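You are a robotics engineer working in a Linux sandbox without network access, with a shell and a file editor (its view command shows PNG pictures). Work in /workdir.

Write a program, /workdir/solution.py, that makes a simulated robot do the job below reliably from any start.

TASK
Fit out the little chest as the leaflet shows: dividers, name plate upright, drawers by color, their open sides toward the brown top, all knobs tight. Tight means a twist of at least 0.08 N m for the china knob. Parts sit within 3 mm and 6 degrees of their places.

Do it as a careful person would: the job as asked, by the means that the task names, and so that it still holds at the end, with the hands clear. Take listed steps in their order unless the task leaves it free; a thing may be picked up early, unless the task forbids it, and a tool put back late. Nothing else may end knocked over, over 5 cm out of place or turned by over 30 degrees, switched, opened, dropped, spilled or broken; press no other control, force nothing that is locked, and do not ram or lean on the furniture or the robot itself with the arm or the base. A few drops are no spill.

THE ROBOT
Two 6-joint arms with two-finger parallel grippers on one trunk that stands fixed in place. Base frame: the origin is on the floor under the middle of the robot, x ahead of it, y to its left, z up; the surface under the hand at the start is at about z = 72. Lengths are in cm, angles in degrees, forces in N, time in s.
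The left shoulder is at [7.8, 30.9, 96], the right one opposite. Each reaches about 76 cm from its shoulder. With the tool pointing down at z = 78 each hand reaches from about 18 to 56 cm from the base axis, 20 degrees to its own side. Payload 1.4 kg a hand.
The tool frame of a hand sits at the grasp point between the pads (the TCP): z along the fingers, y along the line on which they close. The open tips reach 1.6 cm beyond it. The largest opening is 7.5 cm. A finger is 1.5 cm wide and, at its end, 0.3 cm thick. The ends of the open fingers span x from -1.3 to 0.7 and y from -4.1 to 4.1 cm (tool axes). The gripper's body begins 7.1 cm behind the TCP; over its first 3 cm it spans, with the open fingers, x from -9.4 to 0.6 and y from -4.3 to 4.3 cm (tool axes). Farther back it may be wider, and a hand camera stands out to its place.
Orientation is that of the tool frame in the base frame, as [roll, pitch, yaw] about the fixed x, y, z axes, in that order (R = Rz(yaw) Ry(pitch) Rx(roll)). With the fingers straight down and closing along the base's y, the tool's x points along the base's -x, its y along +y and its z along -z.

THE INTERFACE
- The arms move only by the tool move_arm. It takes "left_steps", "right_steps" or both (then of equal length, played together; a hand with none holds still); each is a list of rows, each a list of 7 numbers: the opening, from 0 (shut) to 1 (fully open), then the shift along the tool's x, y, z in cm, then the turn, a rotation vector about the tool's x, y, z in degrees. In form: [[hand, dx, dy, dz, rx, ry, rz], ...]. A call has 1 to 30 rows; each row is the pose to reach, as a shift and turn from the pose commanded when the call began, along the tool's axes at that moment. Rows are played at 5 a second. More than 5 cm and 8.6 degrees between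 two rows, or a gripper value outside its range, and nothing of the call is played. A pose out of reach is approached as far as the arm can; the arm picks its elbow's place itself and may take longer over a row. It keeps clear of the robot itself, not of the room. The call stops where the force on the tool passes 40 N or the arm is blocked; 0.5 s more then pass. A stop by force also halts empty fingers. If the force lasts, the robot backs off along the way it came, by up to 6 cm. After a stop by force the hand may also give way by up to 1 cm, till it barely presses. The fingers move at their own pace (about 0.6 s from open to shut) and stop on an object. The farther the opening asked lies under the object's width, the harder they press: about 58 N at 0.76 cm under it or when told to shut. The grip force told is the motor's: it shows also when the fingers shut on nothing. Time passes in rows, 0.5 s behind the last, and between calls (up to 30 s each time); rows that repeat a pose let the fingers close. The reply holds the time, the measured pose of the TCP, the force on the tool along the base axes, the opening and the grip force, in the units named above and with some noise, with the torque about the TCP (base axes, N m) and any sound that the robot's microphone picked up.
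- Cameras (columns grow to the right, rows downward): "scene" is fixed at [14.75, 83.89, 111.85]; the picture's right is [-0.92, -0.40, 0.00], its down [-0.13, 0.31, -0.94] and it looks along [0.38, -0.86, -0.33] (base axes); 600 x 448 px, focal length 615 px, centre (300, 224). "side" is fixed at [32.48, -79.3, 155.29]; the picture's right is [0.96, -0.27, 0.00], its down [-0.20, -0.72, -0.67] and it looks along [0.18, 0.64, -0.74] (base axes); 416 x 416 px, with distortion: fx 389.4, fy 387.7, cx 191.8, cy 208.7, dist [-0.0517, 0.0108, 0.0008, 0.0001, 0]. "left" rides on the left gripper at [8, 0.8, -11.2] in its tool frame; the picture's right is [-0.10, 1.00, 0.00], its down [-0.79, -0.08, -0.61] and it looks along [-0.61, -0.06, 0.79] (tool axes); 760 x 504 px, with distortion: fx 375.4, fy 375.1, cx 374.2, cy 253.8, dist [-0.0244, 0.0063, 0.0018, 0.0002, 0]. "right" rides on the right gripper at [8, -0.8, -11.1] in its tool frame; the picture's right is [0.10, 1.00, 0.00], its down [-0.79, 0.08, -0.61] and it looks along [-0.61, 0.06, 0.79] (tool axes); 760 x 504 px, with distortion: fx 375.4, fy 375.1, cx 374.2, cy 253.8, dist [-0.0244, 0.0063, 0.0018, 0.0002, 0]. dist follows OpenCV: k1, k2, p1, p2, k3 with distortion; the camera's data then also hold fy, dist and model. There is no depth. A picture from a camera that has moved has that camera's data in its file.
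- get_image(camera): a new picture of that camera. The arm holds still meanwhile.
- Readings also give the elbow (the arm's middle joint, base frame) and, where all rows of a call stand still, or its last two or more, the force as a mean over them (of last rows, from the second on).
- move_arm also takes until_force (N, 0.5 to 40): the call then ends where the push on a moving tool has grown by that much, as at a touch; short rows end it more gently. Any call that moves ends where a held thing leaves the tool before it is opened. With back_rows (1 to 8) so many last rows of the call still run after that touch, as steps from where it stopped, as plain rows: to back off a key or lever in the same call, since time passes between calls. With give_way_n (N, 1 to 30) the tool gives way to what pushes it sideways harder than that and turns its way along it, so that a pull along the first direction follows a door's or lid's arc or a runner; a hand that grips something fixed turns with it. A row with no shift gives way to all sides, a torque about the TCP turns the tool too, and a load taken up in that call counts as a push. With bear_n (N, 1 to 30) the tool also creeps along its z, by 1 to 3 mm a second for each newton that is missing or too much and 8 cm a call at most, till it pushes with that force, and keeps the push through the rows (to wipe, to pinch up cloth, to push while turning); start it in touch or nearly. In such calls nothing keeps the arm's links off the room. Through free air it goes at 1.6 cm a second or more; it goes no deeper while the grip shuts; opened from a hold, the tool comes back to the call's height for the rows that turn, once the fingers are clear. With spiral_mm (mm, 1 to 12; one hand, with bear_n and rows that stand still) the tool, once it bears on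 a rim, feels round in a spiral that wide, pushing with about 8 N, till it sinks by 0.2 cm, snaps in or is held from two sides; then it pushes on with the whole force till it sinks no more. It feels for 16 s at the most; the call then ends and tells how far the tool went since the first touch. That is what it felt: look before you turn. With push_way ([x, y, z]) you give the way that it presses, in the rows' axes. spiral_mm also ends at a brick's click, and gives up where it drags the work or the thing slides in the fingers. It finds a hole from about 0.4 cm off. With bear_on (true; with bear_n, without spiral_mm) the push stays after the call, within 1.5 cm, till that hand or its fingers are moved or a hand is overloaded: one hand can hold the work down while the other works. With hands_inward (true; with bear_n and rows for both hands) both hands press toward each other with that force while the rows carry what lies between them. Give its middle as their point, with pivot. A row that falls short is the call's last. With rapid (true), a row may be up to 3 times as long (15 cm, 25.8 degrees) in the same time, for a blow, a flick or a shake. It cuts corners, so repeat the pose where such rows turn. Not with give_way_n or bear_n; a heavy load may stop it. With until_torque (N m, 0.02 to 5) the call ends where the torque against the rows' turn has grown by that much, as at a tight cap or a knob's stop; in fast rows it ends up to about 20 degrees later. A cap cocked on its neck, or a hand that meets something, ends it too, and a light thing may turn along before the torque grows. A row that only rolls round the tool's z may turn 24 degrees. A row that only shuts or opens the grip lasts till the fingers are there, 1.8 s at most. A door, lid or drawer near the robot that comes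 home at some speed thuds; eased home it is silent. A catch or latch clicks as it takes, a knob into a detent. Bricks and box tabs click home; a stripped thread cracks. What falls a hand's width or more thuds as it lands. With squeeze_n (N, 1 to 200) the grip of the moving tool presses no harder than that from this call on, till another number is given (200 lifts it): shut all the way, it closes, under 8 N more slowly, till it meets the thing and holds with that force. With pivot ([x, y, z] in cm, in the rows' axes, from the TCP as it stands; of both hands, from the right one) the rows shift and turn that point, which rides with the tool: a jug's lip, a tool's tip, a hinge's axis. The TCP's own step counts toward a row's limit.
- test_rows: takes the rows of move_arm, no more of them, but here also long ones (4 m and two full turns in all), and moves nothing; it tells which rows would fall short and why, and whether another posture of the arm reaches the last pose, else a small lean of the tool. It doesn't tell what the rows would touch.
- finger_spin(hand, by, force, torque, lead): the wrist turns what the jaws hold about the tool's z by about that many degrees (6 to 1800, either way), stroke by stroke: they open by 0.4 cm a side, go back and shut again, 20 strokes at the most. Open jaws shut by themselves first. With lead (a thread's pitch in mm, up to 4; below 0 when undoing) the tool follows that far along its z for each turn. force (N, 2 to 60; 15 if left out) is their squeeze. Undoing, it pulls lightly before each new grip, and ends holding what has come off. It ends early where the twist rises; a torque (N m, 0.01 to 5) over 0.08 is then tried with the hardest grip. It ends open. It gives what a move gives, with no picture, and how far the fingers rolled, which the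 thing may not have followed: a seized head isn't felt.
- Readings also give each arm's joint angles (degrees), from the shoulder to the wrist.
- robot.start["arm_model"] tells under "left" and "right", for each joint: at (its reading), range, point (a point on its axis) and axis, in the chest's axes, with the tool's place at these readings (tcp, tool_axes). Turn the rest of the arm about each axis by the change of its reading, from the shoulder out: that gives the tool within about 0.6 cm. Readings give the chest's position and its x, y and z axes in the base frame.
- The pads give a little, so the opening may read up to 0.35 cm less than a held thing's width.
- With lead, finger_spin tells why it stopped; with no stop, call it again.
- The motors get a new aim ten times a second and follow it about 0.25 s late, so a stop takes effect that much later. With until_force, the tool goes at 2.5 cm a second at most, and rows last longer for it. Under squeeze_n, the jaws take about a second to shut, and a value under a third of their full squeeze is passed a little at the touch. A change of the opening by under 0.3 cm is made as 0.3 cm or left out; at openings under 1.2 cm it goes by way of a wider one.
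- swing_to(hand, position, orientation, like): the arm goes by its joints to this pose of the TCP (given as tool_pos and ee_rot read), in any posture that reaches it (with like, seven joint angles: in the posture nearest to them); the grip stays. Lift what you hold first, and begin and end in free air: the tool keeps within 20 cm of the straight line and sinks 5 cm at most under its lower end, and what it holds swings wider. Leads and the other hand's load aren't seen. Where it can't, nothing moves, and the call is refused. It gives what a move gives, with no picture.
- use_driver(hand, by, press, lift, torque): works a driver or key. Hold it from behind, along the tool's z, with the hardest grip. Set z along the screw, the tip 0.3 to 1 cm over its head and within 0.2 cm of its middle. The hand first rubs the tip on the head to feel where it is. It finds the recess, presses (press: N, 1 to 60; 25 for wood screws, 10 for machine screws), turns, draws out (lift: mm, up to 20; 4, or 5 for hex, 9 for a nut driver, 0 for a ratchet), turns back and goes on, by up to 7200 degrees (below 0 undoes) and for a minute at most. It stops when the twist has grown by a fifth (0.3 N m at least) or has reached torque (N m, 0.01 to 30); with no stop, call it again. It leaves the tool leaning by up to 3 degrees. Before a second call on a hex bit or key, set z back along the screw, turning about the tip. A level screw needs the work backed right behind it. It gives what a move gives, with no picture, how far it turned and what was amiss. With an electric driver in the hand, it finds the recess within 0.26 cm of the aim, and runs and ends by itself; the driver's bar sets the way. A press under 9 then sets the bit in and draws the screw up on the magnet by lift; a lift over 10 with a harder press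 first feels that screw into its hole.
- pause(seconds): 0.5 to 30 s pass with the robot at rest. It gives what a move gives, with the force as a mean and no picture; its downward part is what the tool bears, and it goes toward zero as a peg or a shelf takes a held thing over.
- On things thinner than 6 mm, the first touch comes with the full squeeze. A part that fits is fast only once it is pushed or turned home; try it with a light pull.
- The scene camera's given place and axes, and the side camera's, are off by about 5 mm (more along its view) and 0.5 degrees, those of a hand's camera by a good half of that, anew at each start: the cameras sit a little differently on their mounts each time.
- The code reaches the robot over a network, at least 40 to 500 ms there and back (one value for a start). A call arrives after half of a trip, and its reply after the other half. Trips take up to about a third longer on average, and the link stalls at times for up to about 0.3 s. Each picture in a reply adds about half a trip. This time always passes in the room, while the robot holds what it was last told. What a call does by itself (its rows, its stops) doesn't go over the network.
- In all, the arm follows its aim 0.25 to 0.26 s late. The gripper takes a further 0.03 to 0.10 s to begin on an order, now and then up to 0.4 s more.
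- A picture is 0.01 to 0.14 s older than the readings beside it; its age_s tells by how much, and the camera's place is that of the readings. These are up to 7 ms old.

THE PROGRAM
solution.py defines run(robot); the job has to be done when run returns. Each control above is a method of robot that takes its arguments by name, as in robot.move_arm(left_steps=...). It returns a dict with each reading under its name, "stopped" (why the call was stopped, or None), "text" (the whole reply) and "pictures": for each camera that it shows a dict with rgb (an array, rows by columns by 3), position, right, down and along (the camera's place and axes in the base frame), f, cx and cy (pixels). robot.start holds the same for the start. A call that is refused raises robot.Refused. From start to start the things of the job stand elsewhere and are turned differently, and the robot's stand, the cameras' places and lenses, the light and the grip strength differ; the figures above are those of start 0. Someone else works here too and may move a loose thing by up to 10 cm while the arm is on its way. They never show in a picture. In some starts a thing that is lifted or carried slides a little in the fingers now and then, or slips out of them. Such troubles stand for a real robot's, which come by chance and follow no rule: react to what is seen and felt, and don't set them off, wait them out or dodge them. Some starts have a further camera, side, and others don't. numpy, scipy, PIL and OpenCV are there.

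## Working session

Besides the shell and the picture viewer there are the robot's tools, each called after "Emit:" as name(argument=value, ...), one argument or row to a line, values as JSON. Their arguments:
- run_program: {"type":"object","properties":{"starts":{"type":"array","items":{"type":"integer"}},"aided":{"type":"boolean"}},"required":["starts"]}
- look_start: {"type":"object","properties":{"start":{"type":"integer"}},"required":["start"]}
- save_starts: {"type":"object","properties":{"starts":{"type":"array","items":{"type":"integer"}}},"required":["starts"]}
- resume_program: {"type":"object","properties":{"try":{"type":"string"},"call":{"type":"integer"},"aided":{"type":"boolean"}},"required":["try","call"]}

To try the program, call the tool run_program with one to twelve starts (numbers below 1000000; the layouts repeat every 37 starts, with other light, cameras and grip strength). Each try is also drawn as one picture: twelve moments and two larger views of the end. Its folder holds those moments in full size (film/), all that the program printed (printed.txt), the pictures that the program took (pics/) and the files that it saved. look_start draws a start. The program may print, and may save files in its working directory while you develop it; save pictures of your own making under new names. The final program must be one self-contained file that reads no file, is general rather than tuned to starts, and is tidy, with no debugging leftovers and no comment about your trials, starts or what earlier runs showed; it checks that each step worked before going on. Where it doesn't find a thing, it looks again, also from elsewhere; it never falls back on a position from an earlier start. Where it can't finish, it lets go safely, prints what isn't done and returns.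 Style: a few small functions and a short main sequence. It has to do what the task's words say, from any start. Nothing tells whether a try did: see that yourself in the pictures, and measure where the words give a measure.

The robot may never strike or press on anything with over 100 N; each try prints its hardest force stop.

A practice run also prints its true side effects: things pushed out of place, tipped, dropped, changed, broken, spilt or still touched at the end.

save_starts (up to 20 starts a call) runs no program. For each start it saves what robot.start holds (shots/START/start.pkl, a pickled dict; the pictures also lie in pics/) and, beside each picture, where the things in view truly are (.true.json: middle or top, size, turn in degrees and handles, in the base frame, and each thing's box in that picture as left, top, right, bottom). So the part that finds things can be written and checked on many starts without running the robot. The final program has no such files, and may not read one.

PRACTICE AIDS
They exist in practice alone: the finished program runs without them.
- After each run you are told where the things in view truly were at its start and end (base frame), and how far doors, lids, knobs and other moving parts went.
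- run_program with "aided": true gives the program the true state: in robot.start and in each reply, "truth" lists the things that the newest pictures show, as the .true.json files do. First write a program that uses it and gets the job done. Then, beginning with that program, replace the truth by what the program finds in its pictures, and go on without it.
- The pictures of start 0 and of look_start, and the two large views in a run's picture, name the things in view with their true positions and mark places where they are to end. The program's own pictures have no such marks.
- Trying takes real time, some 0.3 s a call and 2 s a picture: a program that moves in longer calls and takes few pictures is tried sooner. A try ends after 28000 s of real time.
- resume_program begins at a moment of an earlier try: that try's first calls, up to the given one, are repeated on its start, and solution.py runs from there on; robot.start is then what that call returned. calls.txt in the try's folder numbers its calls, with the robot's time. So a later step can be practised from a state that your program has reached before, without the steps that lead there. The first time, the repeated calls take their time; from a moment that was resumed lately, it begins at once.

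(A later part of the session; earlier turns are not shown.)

```bash
cd /workdir && cat src/70_plan* src/75_look*
```

```text
# ---------------------------------------------------------------- planning

MARGIN = 0.9
REGRASP_COST = 6
PADS = shift(-0.3, 0, 0.8)
LEANS = np.array([0, -8, 8, -15, 15, -22, 22, -27, 27])
ROBOT_BODY = np.array([[-50, -44, 0], [16.5, 44, 87.5]])
HAND_BODY = Shape([rectangle(-9.4, 0.6, -6.3, 6.3, -7.1), rectangle(-9.4, 0.6, -6.3, 6.3, -12),
                   rectangle(5, 10.5, -2.5, 2.5, -10), rectangle(5, 10.5, -2.5, 2.5, -13.5),
                   [(-4.4, 0, -2.7), (-8.6, 0, -7.1)], [(0.6, -4, -6), (0.6, 4, -6)], circle(-4.4, 0, -18, 3.3, 6)],
                  step=2.0).points
HAND_CORNERS = np.vstack([np.c_[*grid([-9.4, 0.6], [-6.3, 6.3], [-7.1, -12])],
                          np.c_[*grid([5, 9.5], [-2.5, 2.5], [-10, -13.5])], [0, 0, 1.6]])


@dataclass
class Move:
    """The arm takes the part, which has the pose `part`, with the tool at `tool`, and brings it to `goal`."""
    arm: Arm
    grip: Grip
    part: np.ndarray
    tool: np.ndarray
    goal: np.ndarray
    final: bool


def hand_points(gap):
    return np.vstack([finger_shape(min(gap, FULL_GAP), 0.6).points, HAND_BODY])


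def reach_costs(arm, tools, lift):
    """How awkward tool poses are: by the joints' ends, by the robot's own body, and by trouble that they led to."""
    room = np.min([arm.room(poses) for poses in (tools, shift(z=lift) @ tools, tools @ shift(z=-6))], 0)
    costs = penalty(room / DEG, 1, 12)
    fine = np.isfinite(costs)
    points = carry(forward(arm.solve(tools[fine]), arm.side), HAND_CORNERS)
    off_base = np.maximum(np.hypot(points[..., 0] - 6, abs(points[..., 1]) - 30) - 8.5, points[..., 2] - 99.5)
    costs[fine] += 1.5 * penalty(np.minimum(outside(ROBOT_BODY, points), off_base).min(-1), -0.4, 3)
    for pose in arm.failed:
        costs += 4 * (abs(tools - pose) < [0.4, 0.4, 0.4, 7]).all((1, 2))
    return costs


def crowding_costs(bench, tools, gap, *but):
    """How near the hand comes to the things on the table, to the table itself, and to what may stand beyond."""
    hand = hand_points(gap)
    points = carry(tools, hand)
    over_ground = points[..., 2] - bench.level(points) - 0.07 * (1.6 - hand[:, 2])
    beyond = np.where(points[..., 0] > 25, bench.beyond(points), 0)
    return (penalty(bench.clearance(points, *but).min(-1), -0.1, 1.2) + penalty(over_ground.min(-1), -0.1, 0.25)
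            + np.maximum(beyond.max(-1) - 8, 0) / 2)


def hold_costs(bench, part, poses, leans=LEANS[:1], fitting=False):
    """The costs of holding the part at the poses, by pose, arm, grip, twin and lean of the tool.
    Where it is being fitted, few grips will do but nothing is in their way."""
    kind, costs = part.kind, []
    for arm, grip in itertools.product(bench.arms, kind.grips):
        tools = poses[:, None, None] @ np.array(kind.twins)[:, None] @ leaning(grip, leans)
        usable = (tools[..., 2, 2] < -0.5) & (abs(tools[..., 2, 1]) < 0.6)
        cost = np.full(usable.shape, np.inf)
        if fitting and grip.fitting_cost < np.inf:
            cost[usable] = reach_costs(arm, tools[usable], 6) + grip.fitting_cost
        if not fitting and usable.any():
            cost[usable] = reach_costs(arm, tools[usable], 2.5)
            fine = np.isfinite(cost)
            cost[fine] += crowding_costs(bench, tools[fine], grip.width + 2 * MARGIN, part)
        costs.append(cost + (leans / 9) ** 2)
    return np.stack(costs, 1).reshape(len(poses), len(bench.arms), len(kind.grips), len(kind.twins), len(leans))


def leaning(grip, leans):
    """The grip with the tool leaning sideways, which lets it reach farther."""
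    return grip.pose @ PADS @ turn("x", leans * DEG) @ invert(PADS)


def fitting_costs(bench, part, seats):
    """The costs of fitting the part at the seats, by seat, arm, grip and twin."""
    costs = hold_costs(bench, part, seats, fitting=True)[..., 0]
    if part.kind is KNOBS:
        away = np.stack([norm(seats[:, :2, 3] - arm_base(arm.side)[:2, 3]) for arm in bench.arms], 1)
        screwing = penalty(np.minimum(51.5 - away, away - 20), 0, 4) + penalty(seats[:, :1, 3], 26, 29)
        costs += screwing[..., None, None]
    return costs


def taking_costs(bench, part):
    """The costs of taking the part where it is, by arm, grip, twin and lean: to set it down, and to fit it.
    Only a divider lines up with leaning pads, so that it can be fitted so."""
    leans = LEANS if part.kind.rails or part.kind.shape is DRAWER else LEANS[:5]
    costs = hold_costs(bench, part, part.pose[None], leans)[0] + [[[grip.cost]] for grip in part.kind.grips]
    return costs, costs if part.kind.rails else costs[..., :1]


def free_stands(bench, part, avoid):
    """Poses in which the part can be set down on free and even ground, clear of the chest at the poses to avoid."""
    spots = shift(*grid(np.arange(26, 58, 3.5), np.arange(-46, 50, 3.5)))
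    spots[:, 2, 3] = bench.level(spots[:, :3, 3])
    spots = spots[(bench.beyond(spots[:, :3, 3]) < 1) & (bench.clearance(spots[:, :3, 3] + [0, 0, 1], part) > 2.9)]
    for chest in avoid:
        spots = spots[outside(CHEST.bounds, carry(invert(chest), spots[:, :3, 3])) > part.kind.shape.radius + 4]
    stands = (spots[:, None] @ np.array(part.kind.stands)).reshape(-1, 4, 4)
    points = carry(stands, np.vstack([part.kind.shape.corners, part.kind.shape.points[::10]]))
    off = bench.off_boards(points)
    even = (off.min(-1) > 1.5) | (off.max(-1) < -1.5)
    return stands[even & (bench.clearance(points, part).min(-1) > 2) & (bench.beyond(points).max(-1) < 3)]


def stand_costs(bench, part, stands, fitting):
    """The costs of setting the part down at the stands, by stand, arm, grip and twin, with all moves after that."""
    holding = hold_costs(bench, part, stands)[..., 0]
    hold = holding.min(3)
    again = hold + [grip.cost for grip in part.kind.grips] + REGRASP_COST * (5 if part.kind.rails else 1)
    onward = fitting.min(2)
    for _ in range(3):
        rest = (again + onward).min((1, 2), initial=np.inf) + norm(stands[:, :3, 3] - bench.chest.middle) / 30
        onward = np.minimum(onward, (hold + rest[:, None, None]).min(0, initial=np.inf))
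    return holding + np.minimum(rest, 80)[:, None, None, None]


def plan_move(bench, part, goal, avoid=()):
    """The part's next move: to its goal if one hand can take it there, else to a stand from where that is easier.
    With poses of the chest to avoid, it is only to be moved aside."""
    kind, goals = part.kind, goal[None]
    to_stand, to_fit = taking_costs(bench, part)
    fitting = fitting_costs(bench, part, goals)
    totals = fitting + to_fit.min((2, 3))[..., None] + (np.inf if len(avoid) else 0)
    if totals.min() > REGRASP_COST:
        stands = free_stands(bench, part, avoid)
        by_stands = stand_costs(bench, part, stands, fitting[0]) + to_stand.min((2, 3))[..., None]
        goals, totals = np.vstack([goals, stands]), np.vstack([totals, by_stands])
    if totals.min() > (120 if len(avoid) else 80):
        raise Trouble("no hand can take it there")
    goal, arm, grip, goal_twin = np.unravel_index(totals.argmin(), totals.shape)
    taking = (to_stand if goal else to_fit)[arm, grip]
    twin, lean = np.unravel_index(taking.argmin(), taking.shape)
    pose = part.pose @ kind.twins[twin]
    return Move(bench.arms[arm], kind.grips[grip], pose, pose @ leaning(kind.grips[grip], LEANS[lean]),
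                goals[goal] @ kind.twins[goal_twin], goal == 0)


def working_costs(bench, chests, jobs):
    """How hard the jobs, pairs of a kind and a seat, are with the chest at each of the poses."""
    costs = np.zeros(len(chests))
    for kind, same_jobs in itertools.groupby(jobs, lambda job: job[0]):
        parts = bench.loose(kind) or [Part(kind, UPRIGHT)]
        direct = np.max([taking_costs(bench, part)[1].min((2, 3)) for part in parts[:2]], 0)
        taking = np.minimum(direct - min(direct.min(), 20), REGRASP_COST * (8 if kind.rails else 0.3))
        for _, seat in same_jobs:
            fine = np.isfinite(costs)
            costs[fine] += (fitting_costs(bench, parts[0], chests[fine] @ seat).min(3) + taking).min((1, 2))
    return costs


def in_the_way(bench, ways):
    """For ways of the chest, each a row of poses: which of the loose parts stand in it."""
    blocking = {}
    for part in bench.parts:
        if part.kind in KINDS and part.seat is None:
            room = outside(CHEST.bounds, carry(invert(ways), carry(part.pose, part.shape.corners))).min(-1)
            blocking[part] = room.min(1) < np.minimum(room[:, 0] - 0.2, 1.0)
    return blocking


def plan_drag(bench, jobs, tried):
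    """The move that drags the chest to where the jobs are easiest, or None if it may stay.
    A part in the way costs the more, the oftener moving it aside has been tried."""
    chest = bench.chest
    staying = working_costs(bench, chest.pose[None], jobs)[0]
    if staying < 10:
        return None
    x, y, yaw = grid(np.arange(-18, 7, 2), np.arange(-14, 15, 2), np.arange(-75, 76, 15) * DEG)
    parts = np.linspace(0, 1, 7)
    ways = shift(np.outer(x, parts), np.outer(y, parts)) @ chest.pose @ turn("z", np.outer(yaw, parts))
    rim = carry(ways, Shape([rectangle(-10.4, 10.4, -7.2, 9.15, 1)], step=2).points)
    room = np.minimum(bench.off_boards(rim), np.where(rim[..., 0] < chest.pose[0, 3], 8.7, 3) - bench.beyond(rim))
    free = (room >= np.minimum(room[:, :1] - 0.2, 1.2)).all((1, 2))
    goals, effort = ways[free, -1], np.hypot(x, y)[free] / 4 + abs(yaw[free]) / (15 * DEG)
    work = working_costs(bench, goals, jobs)
    clearing = sum(blocks * (100 if part.kind.rails else 5 * 4 ** tried.count(part))
                   for part, blocks in in_the_way(bench, ways[free]).items())
    holding = hold_costs(bench, chest, chest.pose[None]) + hold_costs(bench, chest, goals, fitting=True)
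    totals = holding[..., 0, 0] + [grip.cost for grip in FRAME.grips] + (work + effort + clearing)[:, None, None]
    if staying <= totals.min() + 4:
        return None
    goal, arm, grip = np.unravel_index(totals.argmin(), totals.shape)
    return Move(bench.arms[arm], FRAME.grips[grip], chest.pose, chest.pose @ FRAME.grips[grip].pose, goals[goal], False)


# ---------------------------------------------------------------- moving about and looking

TRAVEL = 87.5
CHEST_SPREAD = np.array([0.6, 0.6, 0.12, 0.3 * DEG, 0.3 * DEG, 1.5 * DEG])


def overhead(arm, pose):
    """The pose at the height for travel, drawn in toward the arm's base as far as the reach demands."""
    inward = unit((arm_base(arm.side) - pose)[:3, 3] * [1, 1, 0])
    poses = shift(*np.outer(np.arange(10), inward).T) @ shift(z=max(TRAVEL - pose[2, 3], 0)) @ pose
    return poses[np.minimum(arm.room(poses), 5 * DEG).argmax()]


def rise(arm):
    if arm.tool[2, 3] < TRAVEL - 1.5:
        arm.line(overhead(arm, arm.tool), step=2.5)


def park(arm):
    if norm((arm.tool - rest_pose(arm))[:3, 3]) > 4:
        rise(arm)
        arm.swing(rest_pose(arm))


def travel(bench, arm, pose):
    """Takes the arm to a pose over the top of all things, with the other arm out of the way."""
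    for other in bench.arms:
        if other is not arm:
            park(other)
    rise(arm)
    arm.swing(overhead(arm, pose))
    if pose[2, 3] < TRAVEL:
        arm.line(pose, step=2.5)


def view_options(bench, arm, target, points, *but):
    """Tool poses that show the points round a target, their costs, and the ways from the target to the camera."""
    yaws, pitches, tilts = np.arange(-180, 180, 15) * DEG, np.array([-10, 5, 20, 32]) * DEG, np.array([-20, 0, 20]) * DEG
    poses = np.vstack([viewing_poses(arm, target, distance, yaws, pitches, tilts) for distance in (22, 26, 32)])
    costs = reach_costs(arm, poses, 0) + penalty(poses[:, 2, 3], 83, 84.5)
    poses, costs = poses[np.isfinite(costs)], costs[np.isfinite(costs)]
    eyes = place(poses, arm.mount[:3, 3])
    hidden = 1 - np.mean([uncovered(eyes, point, bench.covers(*but)) for point in points], 0)
    costs += crowding_costs(bench, poses, 0) + 8 * hidden + (norm(eyes - target) - 22) / 4
    return poses, costs + bench.chance.uniform(0, 1, len(costs)), unit(eyes - target)


def look_closely(bench, part):
    """Two views of a part from nearby and from different sides, of which one faces a broad side."""
    points = carry(part.pose, (part.shape.corners + part.shape.middle) / 2)
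    choices = []
    for arm in bench.arms:
        poses, costs, ways = view_options(bench, arm, part.middle, points, part)
        facing = 12 * np.maximum(0.6 - abs(ways @ part.pose[:3, 1]), 0)
        alike = 12 * np.maximum(0.65 - norm(ways[:, None] - ways), 0)
        rolls = arm.solve(poses)[:, 5]
        pairs = (costs + facing)[:, None] + costs + alike + 0.5 * abs(rolls[:, None] - rolls)
        if pairs.size:
            away = norm((arm.tool - part.pose)[:2, 3]) / 30
            choices.append((pairs.min() + away, arm, poses[list(np.unravel_index(pairs.argmin(), pairs.shape))]))
    if not choices:
        return []
    _, arm, poses = min(choices, key=lambda choice: choice[0])
    return [view_from(bench, arm, pose) for pose in poses]


def view_from(bench, arm, pose):
    rise(arm)
    arm.opening = 0.0
    travel(bench, arm, pose)
    return arm.look()


def view_of(bench, target):
    """A view of a point from wherever that is easiest."""
    options = [(arm, *view_options(bench, arm, target, [target + [0, 0, 4]])[:2]) for arm in bench.arms]
    arm, poses, costs = min(options, key=lambda one: one[2].min(initial=np.inf) + norm(one[0].tool[:3, 3] - target) / 15)
    if not len(poses):
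        raise Trouble("no hand can look there")
    return view_from(bench, arm, poses[costs.argmin()])


def search(bench, kind, near):
    """Looks over the table, the ground near a point first, till a loose part of the kind shows."""
    targets = np.c_[*grid(np.arange(22, 72, 11), np.arange(-55, 65, 13), [TABLE + 2])]
    targets = targets[bench.beyond(targets) < 7]
    views = []
    for some in np.array_split(targets[np.argsort(norm(targets - near))], len(targets) // 4):
        for target in some[np.argsort(some[:, 1])]:
            with contextlib.suppress(Trouble):
                views.append(view_of(bench, target))
        find_parts(bench, kind, views[-12:])
        if bench.loose(kind):
            return
    raise Trouble("it isn't in sight")


def settled(bench, kind, pose):
    """The pose, made level where the part stands upright, and with its lowest point on the ground."""
    off = bench.off_boards(carry(pose, kind.shape.corners))
    even = off.min() > 0.5 or off.max() < -0.5
    if lean_of(pose) < (14 if even or kind.rails or kind is KNOBS else 4) * DEG:
        pose = standing(*place(pose, kind.spot), yaw_of(pose)) @ shift(*-np.array(kind.spot))
    elif kind is KNOBS:
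        pose = pose @ turn("z", np.arctan2(pose[2, 1], pose[2, 0]))
    lowest = carry(pose, kind.shape.points)[:, 2].min()
    level = BOARD if (off.max() < 0 if even else lowest > (TABLE + BOARD) / 2) else TABLE
    return shift(z=level - lowest) @ pose


def locate(bench, kind, part=None):
    """Makes sure from nearby where a loose part of the kind is and which way round. If it is gone, searches it."""
    near = bench.chest.middle
    for attempt in range(5):
        if not bench.loose(kind):
            search(bench, kind, near)
        part = part if part in bench.parts else min(bench.loose(kind), key=lambda one: norm(one.middle - near))
        views, near = look_closely(bench, part), part.middle
        bench.parts.remove(part)
        fit = recognize(bench, kind, place(part.pose, kind.spot), views, [part.pose] if views else [])
        vote = direction_vote(kind, fit.pose, views, bench.covers())
        expected = norm(place(fit.pose, kind.shape.middle) - near) < 1
        if fit.quality > CLEAR - 0.07 * expected - 0.03 * attempt and abs(vote) > 1.1 - 0.15 * attempt:
            part.pose = settled(bench, kind, fit.pose @ turn("z", np.pi * (vote < 0)))
            bench.parts.append(part)
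            return part
        find_parts(bench, kind, views)
    raise Trouble("it can't be made out")


def see_chest(bench, view):
    """Updates the chest's pose from a view, also if it has been moved. The parts in it, which have some play,
    only guide the fit. As it has many like edges side by side, the fit is tried again from steps aside."""
    whole = filled(CHEST, [(part.seat, part.kind.shape) for part in bench.fitted()])
    covers = bench.covers(bench.chest, *bench.fitted())

    def best_of(poses, fits):
        levels = standing(poses[:, 0, 3], poses[:, 1, 3], TABLE, yaw_of(poses))
        fits += [fit_shape(whole, pose, view, CHEST_SPREAD, (9, 5, 3), covers, axes=pose @ shift(z=RIM)) for pose in levels]
        return max(fits, key=lambda fit: fit.evidence - 4 * fit.strain)

    def climb(fit):
        steps = np.arange(-4.5, 5)
        for _ in range(3):
            first = fit.pose
            for aside in (shift(x=0.27 * steps), shift(y=0.27 * steps), turn("z", steps[::3] * DEG)):
                fit = best_of(fit.pose @ aside, [fit])
            if norm((fit.pose - first)[:3, 3]) < 0.2:
                break
        return fit

    rough = climb(best_of(bench.chest.pose[None], []))
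    if rough.quality < 0.6:
        turns = bench.chest.pose @ turn("z", np.arange(-30, 31, 3) * DEG)
        scans = sorted((scan(whole, pose, view, 11, covers) for pose in turns), key=lambda found: -found[0])
        rough = climb(best_of(np.array([pose for _, pose in scans[:5]]), [rough]))
    fit = fit_shape(hidden_by(whole, CHEST), rough.pose, view, CHEST_SPREAD / [15, 15, 2, 1, 1, 3], (3, 2), covers)
    if fit.quality < 0.45:
        raise Trouble("the chest isn't where it was")
    bench.move_chest(fit.pose)
    return fit.quality
```

```bash
cd /workdir && cat src/80_handle* src/85_fit* src/90_main*
```

```text
# ---------------------------------------------------------------- taking and setting down

SNUG = np.array([0.2, 0.05, 0.2, 0.8 * DEG, 1.2 * DEG, 0.5 * DEG])


class Hold:
    """A part in a hand. `inner` is its pose in the tool's axes, `seat` its goal in the chest's."""

    def __init__(self, bench, part, move):
        self.bench, self.part, self.move, self.arm = bench, part, move, move.arm
        self.seat = invert(bench.chest.pose) @ move.goal
        planned = invert(move.grip.pose) if part.kind.rails else invert(move.tool) @ move.part
        off = to_twist(invert(self.arm.tool) @ part.pose @ invert(planned))
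        self.inner = self.grasped = from_twist(off * [1, 0, 1, 0, 1, 0]) @ planned

    def tools(self, poses):
        return poses @ invert(self.inner)

    def at(self, offsets):
        """The tool poses that hold the part at these offsets from its seat."""
        return self.tools(self.bench.chest.pose @ self.seat @ offsets)

    @property
    def offset(self):
        return invert(self.bench.chest.pose @ self.seat) @ self.arm.tool @ self.inner

    def fit(self, view, inners, anchor=None, spread=SNUG):
        tool = self.arm.tool
        fits = [fit_shape(self.part.kind.shape, tool @ inner, view, spread, (6, 4, 3, 2), axes=tool @ PADS,
                          anchor=None if anchor is None else tool @ anchor) for inner in inners]
        return max(fits, key=lambda fit: fit.evidence)

    def fit_slid(self, view):
        """The best fit among all ways in which the part may have slid between the pads."""
        x, z, pitch = grid(np.arange(-3, 4) * 0.3, [-0.3, 0.1, 0.5, 0.9], np.arange(-24, 25, 6) * DEG)
        return self.fit(view, PADS @ shift(x, 0, z) @ turn("y", pitch) @ invert(PADS) @ self.grasped)

    def see_part(self, view):
        """Updates the part's pose in the hand. It may have shifted there, or lined up with leaning pads."""
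        spread = SNUG * [1, 1, 1, 1, 0.2 if self.part.kind.rails else 1, 1]
        lean = to_twist(invert(self.move.grip.pose) @ invert(self.grasped))[3]
        shifts = shift(*grid([-0.5, -0.25, 0, 0.25, 0.5], [0], [0, 0.4]))
        fit = self.fit(view, [self.inner, *shifts @ self.grasped], self.grasped, spread)
        if abs(lean) > 3 * DEG:
            lined_up = self.fit(view, PADS @ turn("x", lean * np.array([0.5, 1])) @ invert(PADS) @ self.grasped)
            if lined_up.quality > fit.quality:
                fit, self.grasped = lined_up, invert(self.arm.tool) @ lined_up.pose
        if fit.quality > 0.6:
            self.inner = invert(self.arm.tool) @ fit.pose
        self.part.pose = self.arm.tool @ self.inner

    def see_from_side(self):
        """The hand's own camera sees a divider edge-on, so the other hand's tells how it is tilted."""
        other = next(arm for arm in self.bench.arms if arm is not self.arm)
        travel(self.bench, self.arm, pointing_down(36, 4 * self.arm.side, 89, 0, 10 * DEG))
        other.opening = 0.0
        other.swing(pointing_down(35, 15 * other.side, 97, -70 * other.side * DEG, 40 * DEG))
        fit = self.fit_slid(other.look())
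        inner = invert(self.arm.tool) @ fit.pose
        change = to_twist(invert(self.grasped) @ inner)
        if fit.quality > DOUBTFUL and (abs(change[4]) > 1.2 * DEG or norm(change[:3]) > 0.6):
            self.inner = self.grasped = inner

    def look(self, hovering=True):
        """Looks at the chest and, unless that hides it, at the part in the hand."""
        view = self.arm.look()
        self.part.pose = self.arm.tool @ self.inner
        if hovering:
            self.see_part(view)
        see_chest(self.bench, view)
        if self.part.kind is KNOBS and hovering:
            self.seat[:3, 3] = place(invert(self.bench.chest.pose) @ see_front(self, view).pose, (0, 0, 5.2))
        return view

    def hover(self, offset):
        """Brings the part to an offset from its seat, by sight."""
        for wobble in (False, True):
            self.arm.line(self.at(offset), wobble=wobble)
            self.look()

    def sink(self, *heights):
        """Lowers the part to these heights over its seat, one by one. Tells whether it followed."""
        for height in heights:
            self.arm.shake(self.at(shift(z=np.linspace(self.offset[2, 3], height, 9))))
            if self.offset[2, 3] > height + 0.9:
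                return False
        return True

    def let_go(self, margin=0.6):
        self.part.pose = self.arm.tool @ self.inner
        self.arm.set_gap(self.move.grip.width + 2 * margin, rows=4)
        self.bench.hold = None
        self.arm.line(self.arm.tool @ shift(z=-5), step=1.5)


def sight_again(bench, part, view, radius):
    """Updates the pose of a part that the hand is nearing."""
    if part is bench.chest:
        return see_chest(bench, view)
    covers = bench.covers(part)
    fits = [fit_upright(part.shape, pose, view, (0.8, 0.15, 4 if part.kind.rails else 1.5, 4), covers)
            for pose in (part.pose, scan(part.shape, part.pose, view, radius, covers)[1])]
    fit = max(fits, key=lambda fit: fit.evidence)
    quality = fit.quality * paint_match(part.kind, fit.pose, [view], covers)
    old, new = place(part.pose, part.kind.spot), place(fit.pose, part.kind.spot)
    if quality > (0.33 if norm(new - old) < 0.7 else DOUBTFUL):
        part.pose = standing(*new, yaw_of(fit.pose @ invert(part.pose))) @ shift(*-old) @ part.pose
    elif quality < 0.25 and view.shows(carry(part.pose, part.shape.points), covers).mean() > 0.7:
        raise Trouble("it isn't where it was")


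def grasp(bench, part, move):
    """Closes the fingers on a part, with two looks on the way down."""
    arm, grip = move.arm, invert(move.part) @ move.tool
    part.pose = move.part
    rise(arm)
    arm.reset_aim()
    arm.opening = min((move.grip.width + 2 * MARGIN) / FULL_GAP, 1)
    travel(bench, arm, move.tool @ shift(z=-6))
    sight_again(bench, part, arm.look(), 2)
    if norm((part.pose - move.part)[:3, 3]) > 2.5:
        raise Trouble("it has been moved")
    arm.line(part.pose @ grip @ shift(z=-3))
    sight_again(bench, part, arm.look(), 1)
    arm.shake(part.pose @ grip @ shift(z=np.interp(np.arange(16), [0, 9], [-2.7, 0])))
    arm.failed.append(move.tool)
    if norm((arm.tool - part.pose @ grip)[:3, 3]) > 1.2:
        raise Trouble("the fingers met something")
    arm.set_gap(0, rows=5, squeeze_n=200)
    if not -0.45 < arm.gap - move.grip.width < (0.5 if move.final and not part.kind.rails else 1.2) or arm.gap < 0.15:
        raise Trouble("the fingers didn't close on it")
    arm.failed.pop()


def pick_up(bench, part, move):
    grasp(bench, part, move)
    if part.kind.rails and bench.level(part.middle) == BOARD:
        bench.parts.append(Part(Kind("rails", part.kind.rails), part.pose))
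    arm, hold = move.arm, Hold(bench, part, move)
    bench.hold = hold
    arm.line(shift(z=2.5) @ arm.tool, step=1)
    rise(arm)
    hold.see_part(arm.look())
    return hold


def set_down(hold, stand):
    arm = hold.arm
    if hold.part.kind.rails:
        hold.see_from_side()
    travel(hold.bench, arm, hold.tools(shift(z=3) @ stand))
    hold.see_part(arm.look())
    arm.shake(hold.tools(shift(z=np.interp(np.arange(16), [0, 9], [2.7, 0.05])) @ stand))
    hold.let_go(MARGIN)


def put_aside(hold):
    """Sets a part down where the hand can do that most easily."""
    bench, arm, part = hold.bench, hold.arm, hold.part
    arm.line(shift(z=3) @ arm.tool)
    stands = free_stands(bench, part, ())
    costs = hold_costs(bench, part, stands)[:, bench.arms.index(arm), part.kind.grips.index(hold.move.grip), 0, 0]
    if np.isfinite(costs).any():
        set_down(hold, stands[(costs + lean_of(stands)).argmin()])


def recover(bench):
    """After trouble: sets down what a hand still holds, and takes the hands up."""
    hold, bench.hold = bench.hold, None
    for arm in bench.arms:
        with contextlib.suppress(Trouble):
            if hold and hold.arm is arm and arm.gap > max(hold.move.grip.width - 0.6, 0.15):
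                put_aside(hold)
        with contextlib.suppress(Trouble):
            if arm.tool[2, 3] < TRAVEL - 1.5:
                arm.set_gap(arm.gap + 1.5)
                arm.line(arm.tool @ shift(z=-3))
                rise(arm)
        arm.reset_aim()


def drag_chest(bench, move):
    arm = move.arm
    grasp(bench, bench.chest, move)
    way = blend(bench.chest.pose, move.goal, np.linspace(0, 1, 13)[1:])
    arm.play(arm.spaced(arm.solve(way @ move.grip.pose), 1.2))
    arm.shake(np.tile(move.goal @ move.grip.pose, (10, 1, 1)))
    bench.move_chest(arm.tool @ invert(move.grip.pose))
    arm.set_gap(move.grip.width + 2 * MARGIN, rows=4)
    arm.line(arm.tool @ shift(z=-5))
    see_chest(bench, view_of(bench, bench.chest.middle))


def bring_chest(bench, jobs):
    """Drags the chest to where both arms can work on it, after moving aside what is in the way."""
    tried = []
    for _ in range(7):
        try:
            move = plan_drag(bench, jobs, tried)
            if move is None:
                return
            way = blend(move.part, move.goal, np.linspace(0, 1, 7))
            blocking = [part for part, blocks in in_the_way(bench, way[None]).items() if blocks[0]]
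            for part in blocking:
                tried.append(part)
                part = locate(bench, part.kind, part)
                aside = plan_move(bench, part, move.goal @ dict(jobs)[part.kind], way)
                set_down(pick_up(bench, part, aside), aside.goal)
            if not blocking:
                drag_chest(bench, move)
        except Trouble as trouble:
            print("Moving the chest:", trouble)
            recover(bench)


# ---------------------------------------------------------------- fitting

THREAD = 0.7
TIGHT = 0.12
SQUEEZE = 20
KNOB_GAP = 4.6
ROLL_END = 106 * DEG


def spiral(rows, radius, heights):
    """Offsets that wind outward and back to the middle, at heights given for parts of the way."""
    parts = np.linspace(0, 1, rows)
    radii = radius * np.interp(parts, [0, 0.25, 0.8, 1], [0, 0.3, 1, 0])
    angles = 0.75 * np.arange(rows)
    return shift(radii * np.cos(angles), radii * np.sin(angles), np.interp(parts, *zip(*heights)))


def slide_divider(hold):
    """Sets the near end into its groove, then lowers the far end and slides the divider down."""
    arm, half = hold.arm, hold.part.kind.shape.bounds[1, 0]
    rows = np.arange(22)

    def near_end(x, y, z, raised, yaw=0):
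        return shift(x - half, y, RIM - FLOOR + z) @ turn("z", yaw) @ turn("y", -raised / half / 2) @ shift(half)

    def near_end_seen():
        hold.look(hovering=False)
        return place(hold.offset, (-half, 0, 0))

    for attempt in range(6):
        if attempt % 2 == 0:
            hold.see_from_side()
            travel(hold.bench, arm, hold.at(near_end(0, 0, 3.5, 1.5)))
        hold.hover(near_end(0, 0, 1.4, 1.5))
        feeling = 0.2 * np.sin(rows * 2 * np.pi / 9) * (rows < 18)
        arm.shake(hold.at(near_end(0, feeling, np.interp(rows, [0, 3, 21], [0.9, 0.2, -1.1]), 1.5)))
        _, across, height = near_end_seen()
        if height < RIM - FLOOR - 0.4 and abs(across) < 0.14:
            raised = np.interp(rows, [0, 2, 21], [1.5, 1, -0.45])
            arm.shake(hold.at(near_end(-0.2, 0, -1.1, raised, 0.1 / half * np.sin(rows * 2 * np.pi / 7))))
            near_end_seen()
            if hold.sink(2.4, 1.2, -0.2):
                return
        arm.line(shift(z=RIM - FLOOR + 1.5 - place(hold.offset, (-half, 0, 0))[2]) @ arm.tool, step=1)
    raise Trouble("it doesn't enter the grooves")


def lower_into(hold, entry, offsets, enough):
    """Hovers over the seat and feels the way down by the offsets, till the part has sunk to a height."""
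    travel(hold.bench, hold.arm, hold.at(shift(z=entry + 3.5)))
    for _ in range(4):
        hold.hover(shift(z=entry + 1.6))
        hold.arm.shake(hold.at(offsets))
        hold.look(hovering=False)
        if enough(hold):
            return
        hold.arm.line(shift(z=entry + 1.5 - hold.offset[2, 3]) @ hold.arm.tool, step=1)
    raise Trouble("it doesn't go in")


def slide_drawer(hold):
    """The fingers let go above the other drawers, and it slides down the rest of the way."""
    lower_into(hold, 4.3, spiral(22, 0.15, [(0, 5.3), (0.15, 4.6), (1, 3.0)]), lambda hold: hold.offset[2, 3] < 3.8)
    hold.arm.shake(hold.at(shift(z=np.linspace(3.0, 1.0, 10))))


def pin_plate(hold):
    offsets = spiral(44, 0.2, [(0, 1.7), (0.07, 1.0), (0.3, -0.1), (1, -0.6)])
    twists = turn("z", 1.5 * DEG * np.sin(np.arange(44) * 2 * np.pi / 11) * (np.arange(44) < 38))
    lower_into(hold, 0.75, offsets @ twists, lambda hold: hold.offset[2, 3] < 0.4)


def drawer_under(bench, seat):
    return min((part for part in bench.fitted() if part.kind in DRAWERS), key=lambda part: norm((part.seat - seat)[:2, 3]))


def see_front(hold, view):
    """Fits the front of the drawer under a knob's seat."""
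    drawer = drawer_under(hold.bench, hold.seat)
    spread = np.array([0.15, 0.15, 0.05, 0.3 * DEG, 0.3 * DEG, 2 * DEG])
    return fit_shape(FRONT, drawer.pose, view, spread, (4, 3, 2), hold.bench.covers(drawer, hold.bench.chest))


def caught_stud(hold):
    """Tries the knob with a light pull: on its stud, it takes the drawer along."""
    if hold.offset[2, 3] > 1.4:
        return False
    hold.arm.shake(hold.at(shift(z=np.interp(np.arange(11), [0, 6], [1, 2.7]))))
    view = hold.look(hovering=False)
    lift = height_in_chest(hold.bench, drawer_under(hold.bench, hold.seat), view)
    return lift > max(0.8, hold.offset[2, 3] - THREAD - 0.5)


def start_knob(hold):
    """Sets the knob on its stud, with the wrist wound back, and gives it a first turn."""
    hold.seat = hold.seat @ turn("z", yaws_for(hold.arm, hold.at, -ROLL_END))
    lower_into(hold, 1.0, spiral(44, 0.25, [(0, 2), (0.07, 1.3), (0.33, 0), (1, -0.3)]), caught_stud)
    hold.bench.hold = None
    with contextlib.suppress(Trouble):
        hold.arm.shake(hold.at(shift(z=np.linspace(2.2, 0, 9))))
        turn_knob(hold.arm, hold.at, SQUEEZE)


def yaws_for(arm, tools_at, rolls):
    """The turns about a knob at which the wrist has these rolls. `tools_at` gives tool poses for offsets from it."""
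    yaws = np.arange(-180, 180) * DEG
    all_rolls = arm.solve(tools_at(turn("z", yaws)))[:, 5]
    order = np.argsort(all_rolls)
    return np.interp(rolls, all_rolls[order], np.unwrap(yaws[order]))


def rolled(arm, tools_at, end, height):
    """Joint angles that turn the hand about a knob till the wrist has rolled to an end."""
    return arm.solve(tools_at(standing(0, 0, height, yaws_for(arm, tools_at, np.linspace(arm.aim[5], end, 40)))))


def turn_knob(arm, tools_at, squeeze):
    """One stroke of the wrist. Tells whether the twist has stopped it."""
    path = arm.spaced(rolled(arm, tools_at, ROLL_END, -0.4), 2.0, 7.5)[:30]
    return "torque" in (arm.send(path, until_torque=TIGHT, squeeze_n=squeeze) or "")


def regrip(bench, arm, tools_at, squeeze):
    """Winds the open hand back above a knob and closes it on the knob. Tells whether that is there."""
    arm.play(arm.spaced(rolled(arm, tools_at, -ROLL_END, 2.6), 1.2, 18), rapid=True)
    see_chest(bench, arm.look())
    arm.shake(tools_at(standing(0, 0, np.interp(np.arange(12), [0, 6], [2.4, 0.15]), yaws_for(arm, tools_at, -ROLL_END))))
    arm.set_gap(0, rows=2, squeeze_n=squeeze)
    return 1.9 < arm.gap < 2.6


def tighten_knob(bench, knob):
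    """Turns a knob stroke by stroke, till the twist has stopped a stroke and then stops a fresh grip at once."""
    def tools_at(offsets):
        return knob.pose @ offsets @ KNOBS.grips[0].pose

    costs = np.minimum(fitting_costs(bench, knob, knob.pose[None])[0].min((1, 2)), 12)
    arm = bench.arms[np.argmin(costs + [norm(arm.tool[:3, 3] - knob.middle) / 2 for arm in bench.arms])]
    arm.opening = KNOB_GAP / FULL_GAP
    if norm(arm.tool[:2, 3] - knob.middle[:2]) > 3:
        travel(bench, arm, tools_at(standing(0, 0, 4, yaws_for(arm, tools_at, -ROLL_END))))
    stopped, misses = False, 0
    for stroke in range(20):
        squeeze = SQUEEZE + 2 * max(stroke - 13, 0)
        misses = 0 if regrip(bench, arm, tools_at, squeeze) else misses + 1
        stopped_before, stopped = stopped, not misses and turn_knob(arm, tools_at, squeeze)
        arm.set_gap(KNOB_GAP, rows=2)
        if stopped_before and stopped and arm.aim[5] < 45 * DEG - ROLL_END:
            return arm.line(shift(z=5) @ arm.tool, step=1.5)
        if misses == 3:
            knob.seat = None
            raise Trouble("it isn't on its stud")
    raise Trouble("it doesn't get tight")


def height_in_chest(bench, part, view):
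    """How far above its seat a view shows a fitted part. That is not a number if the part doesn't show."""
    shape = FRONT if part.kind in DRAWERS else part.kind.shape
    spread = np.array([0.12, 0.12, 0.2, 1.5 * DEG, 1.5 * DEG, 2 * DEG])
    fits = [fit_shape(shape, part.pose @ shift(z=z), view, spread, (5, 3, 2), bench.covers(part))
            for z in np.arange(0, 4.6, 0.3)]
    fit = max(fits, key=lambda fit: fit.evidence + 0.05 * fit.count * (fit is fits[0]))
    return place(invert(part.pose) @ fit.pose, shape.middle)[2] - shape.middle[2] if fit.quality > 0.45 else np.nan


def press_home(bench, part):
    """Presses a part down with the shut fingertips, beside its middle."""
    top = place(part.pose, (1.5, 0, part.shape.boxes[0, 1, 2] if part.kind in DRAWERS else part.shape.bounds[1, 2]))
    tools = pointing_down(*top, np.arange(0, 360, 15) * DEG, 11 * DEG) @ shift(z=-1.6)
    costs = np.array([reach_costs(arm, tools, 4) for arm in bench.arms])
    which, way = np.unravel_index(costs.argmin(), costs.shape)
    arm, tool = bench.arms[which], tools[way]
    arm.opening = 0.0
    travel(bench, arm, shift(z=5) @ tool)
    arm.shake(shift(z=np.linspace(4.5, -1.2, 18)) @ tool)
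    arm.line(shift(z=6) @ tool)


def check_home(bench, part):
    """Looks whether a fitted part is home, from elsewhere if it doesn't seem so, and then presses it.
    If that doesn't help, it counts as loose again."""
    above = [arm for arm in bench.arms if norm(arm.tool[:2, 3] - part.middle[:2]) < 9]
    for attempt in range(5):
        if attempt in (2, 4):
            press_home(bench, part)
        view = above.pop().look() if above else view_of(bench, part.middle)
        see_chest(bench, view)
        if height_in_chest(bench, part, view) < 0.4 + 0.05 * attempt:
            return
    part.seat = None
    raise Trouble("it isn't home")


# ---------------------------------------------------------------- the job

@dataclass
class Step:
    """A step of the leaflet: its jobs, which are pairs of a kind and a seat, how a part is put in, and what ends it."""
    jobs: list
    insert: Callable
    finish: Callable = check_home


CELLS = [shift(x * CELL_X, y * CELL_Y / 2) for y in (1, -1) for x in (-1, 0, 1)]
STEPS = [Step([(LONG, shift(z=FLOOR))], slide_divider),
         Step([(SHORT, standing(x * CELL_X / 2, 0, FLOOR, 90 * DEG)) for x in (-1, 1)], slide_divider),
         Step([(NAME_PLATE, shift(0, 6.85, RIM))], pin_plate),
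         Step([(kind, shift(z=0.95) @ cell) for kind, cell in zip(DRAWERS, CELLS)], slide_drawer),
         Step([(KNOBS, shift(z=6.15) @ cell) for cell in CELLS], start_knob, tighten_knob)]


def open_jobs(bench, steps=STEPS):
    done = [part.seat for part in bench.fitted() if part.done] if bench else []
    return [(kind, seat) for step in steps for kind, seat in step.jobs if not any(seat is one for one in done)]


def take_stock(arms):
    for arm in arms:
        arm.swing(rest_pose(arm))
    chest, views = calibrate(arms)
    bench = Bench(arms, chest, find_boards(views))
    for kind in KINDS:
        find_parts(bench, kind, views)
    return bench


def fit_part(bench, kind, seat, insert):
    """Brings a part of the kind to its seat, by way of the table if it must be turned or change hands."""
    part = None
    for _ in range(6):
        part = locate(bench, kind, part)
        move = plan_move(bench, part, bench.chest.pose @ seat)
        hold = pick_up(bench, part, move)
        if move.final:
            insert(hold)
            hold.let_go()
            part.seat, part.pose = seat, bench.chest.pose @ seat
            return part
        set_down(hold, move.goal)
    raise Trouble("it doesn't come to lie so that it can be fitted")


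def do_step(bench, step):
    """Tries the step's jobs in turn till all are done."""
    for _ in range(6):
        if not any(part.kind in DRAWERS for part in bench.fitted()):
            bring_chest(bench, open_jobs(bench))
        for kind, seat in open_jobs(bench, [step]):
            try:
                seated = [part for part in bench.fitted() if part.seat is seat]
                part = seated[0] if seated else fit_part(bench, kind, seat, step.insert)
                step.finish(bench, part)
                part.done = True
            except Trouble as trouble:
                print(f"{kind.name}: {trouble}")
                recover(bench)
        if not open_jobs(bench, [step]):
            return
    raise Trouble("a step can't be finished")


def run(robot):
    arms, bench = [Arm(robot, "right"), Arm(robot, "left")], None
    try:
        bench = take_stock(arms)
        for step in STEPS:
            do_step(bench, step)
    except Trouble as trouble:
        print("Stopped:", trouble)
    for arm in arms:
        with contextlib.suppress(Trouble):
            park(arm)
    missing = [kind.name for kind, _ in open_jobs(bench)]
    print("Not done: " + ", ".join(missing) if missing else "The chest is fitted out.")
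```

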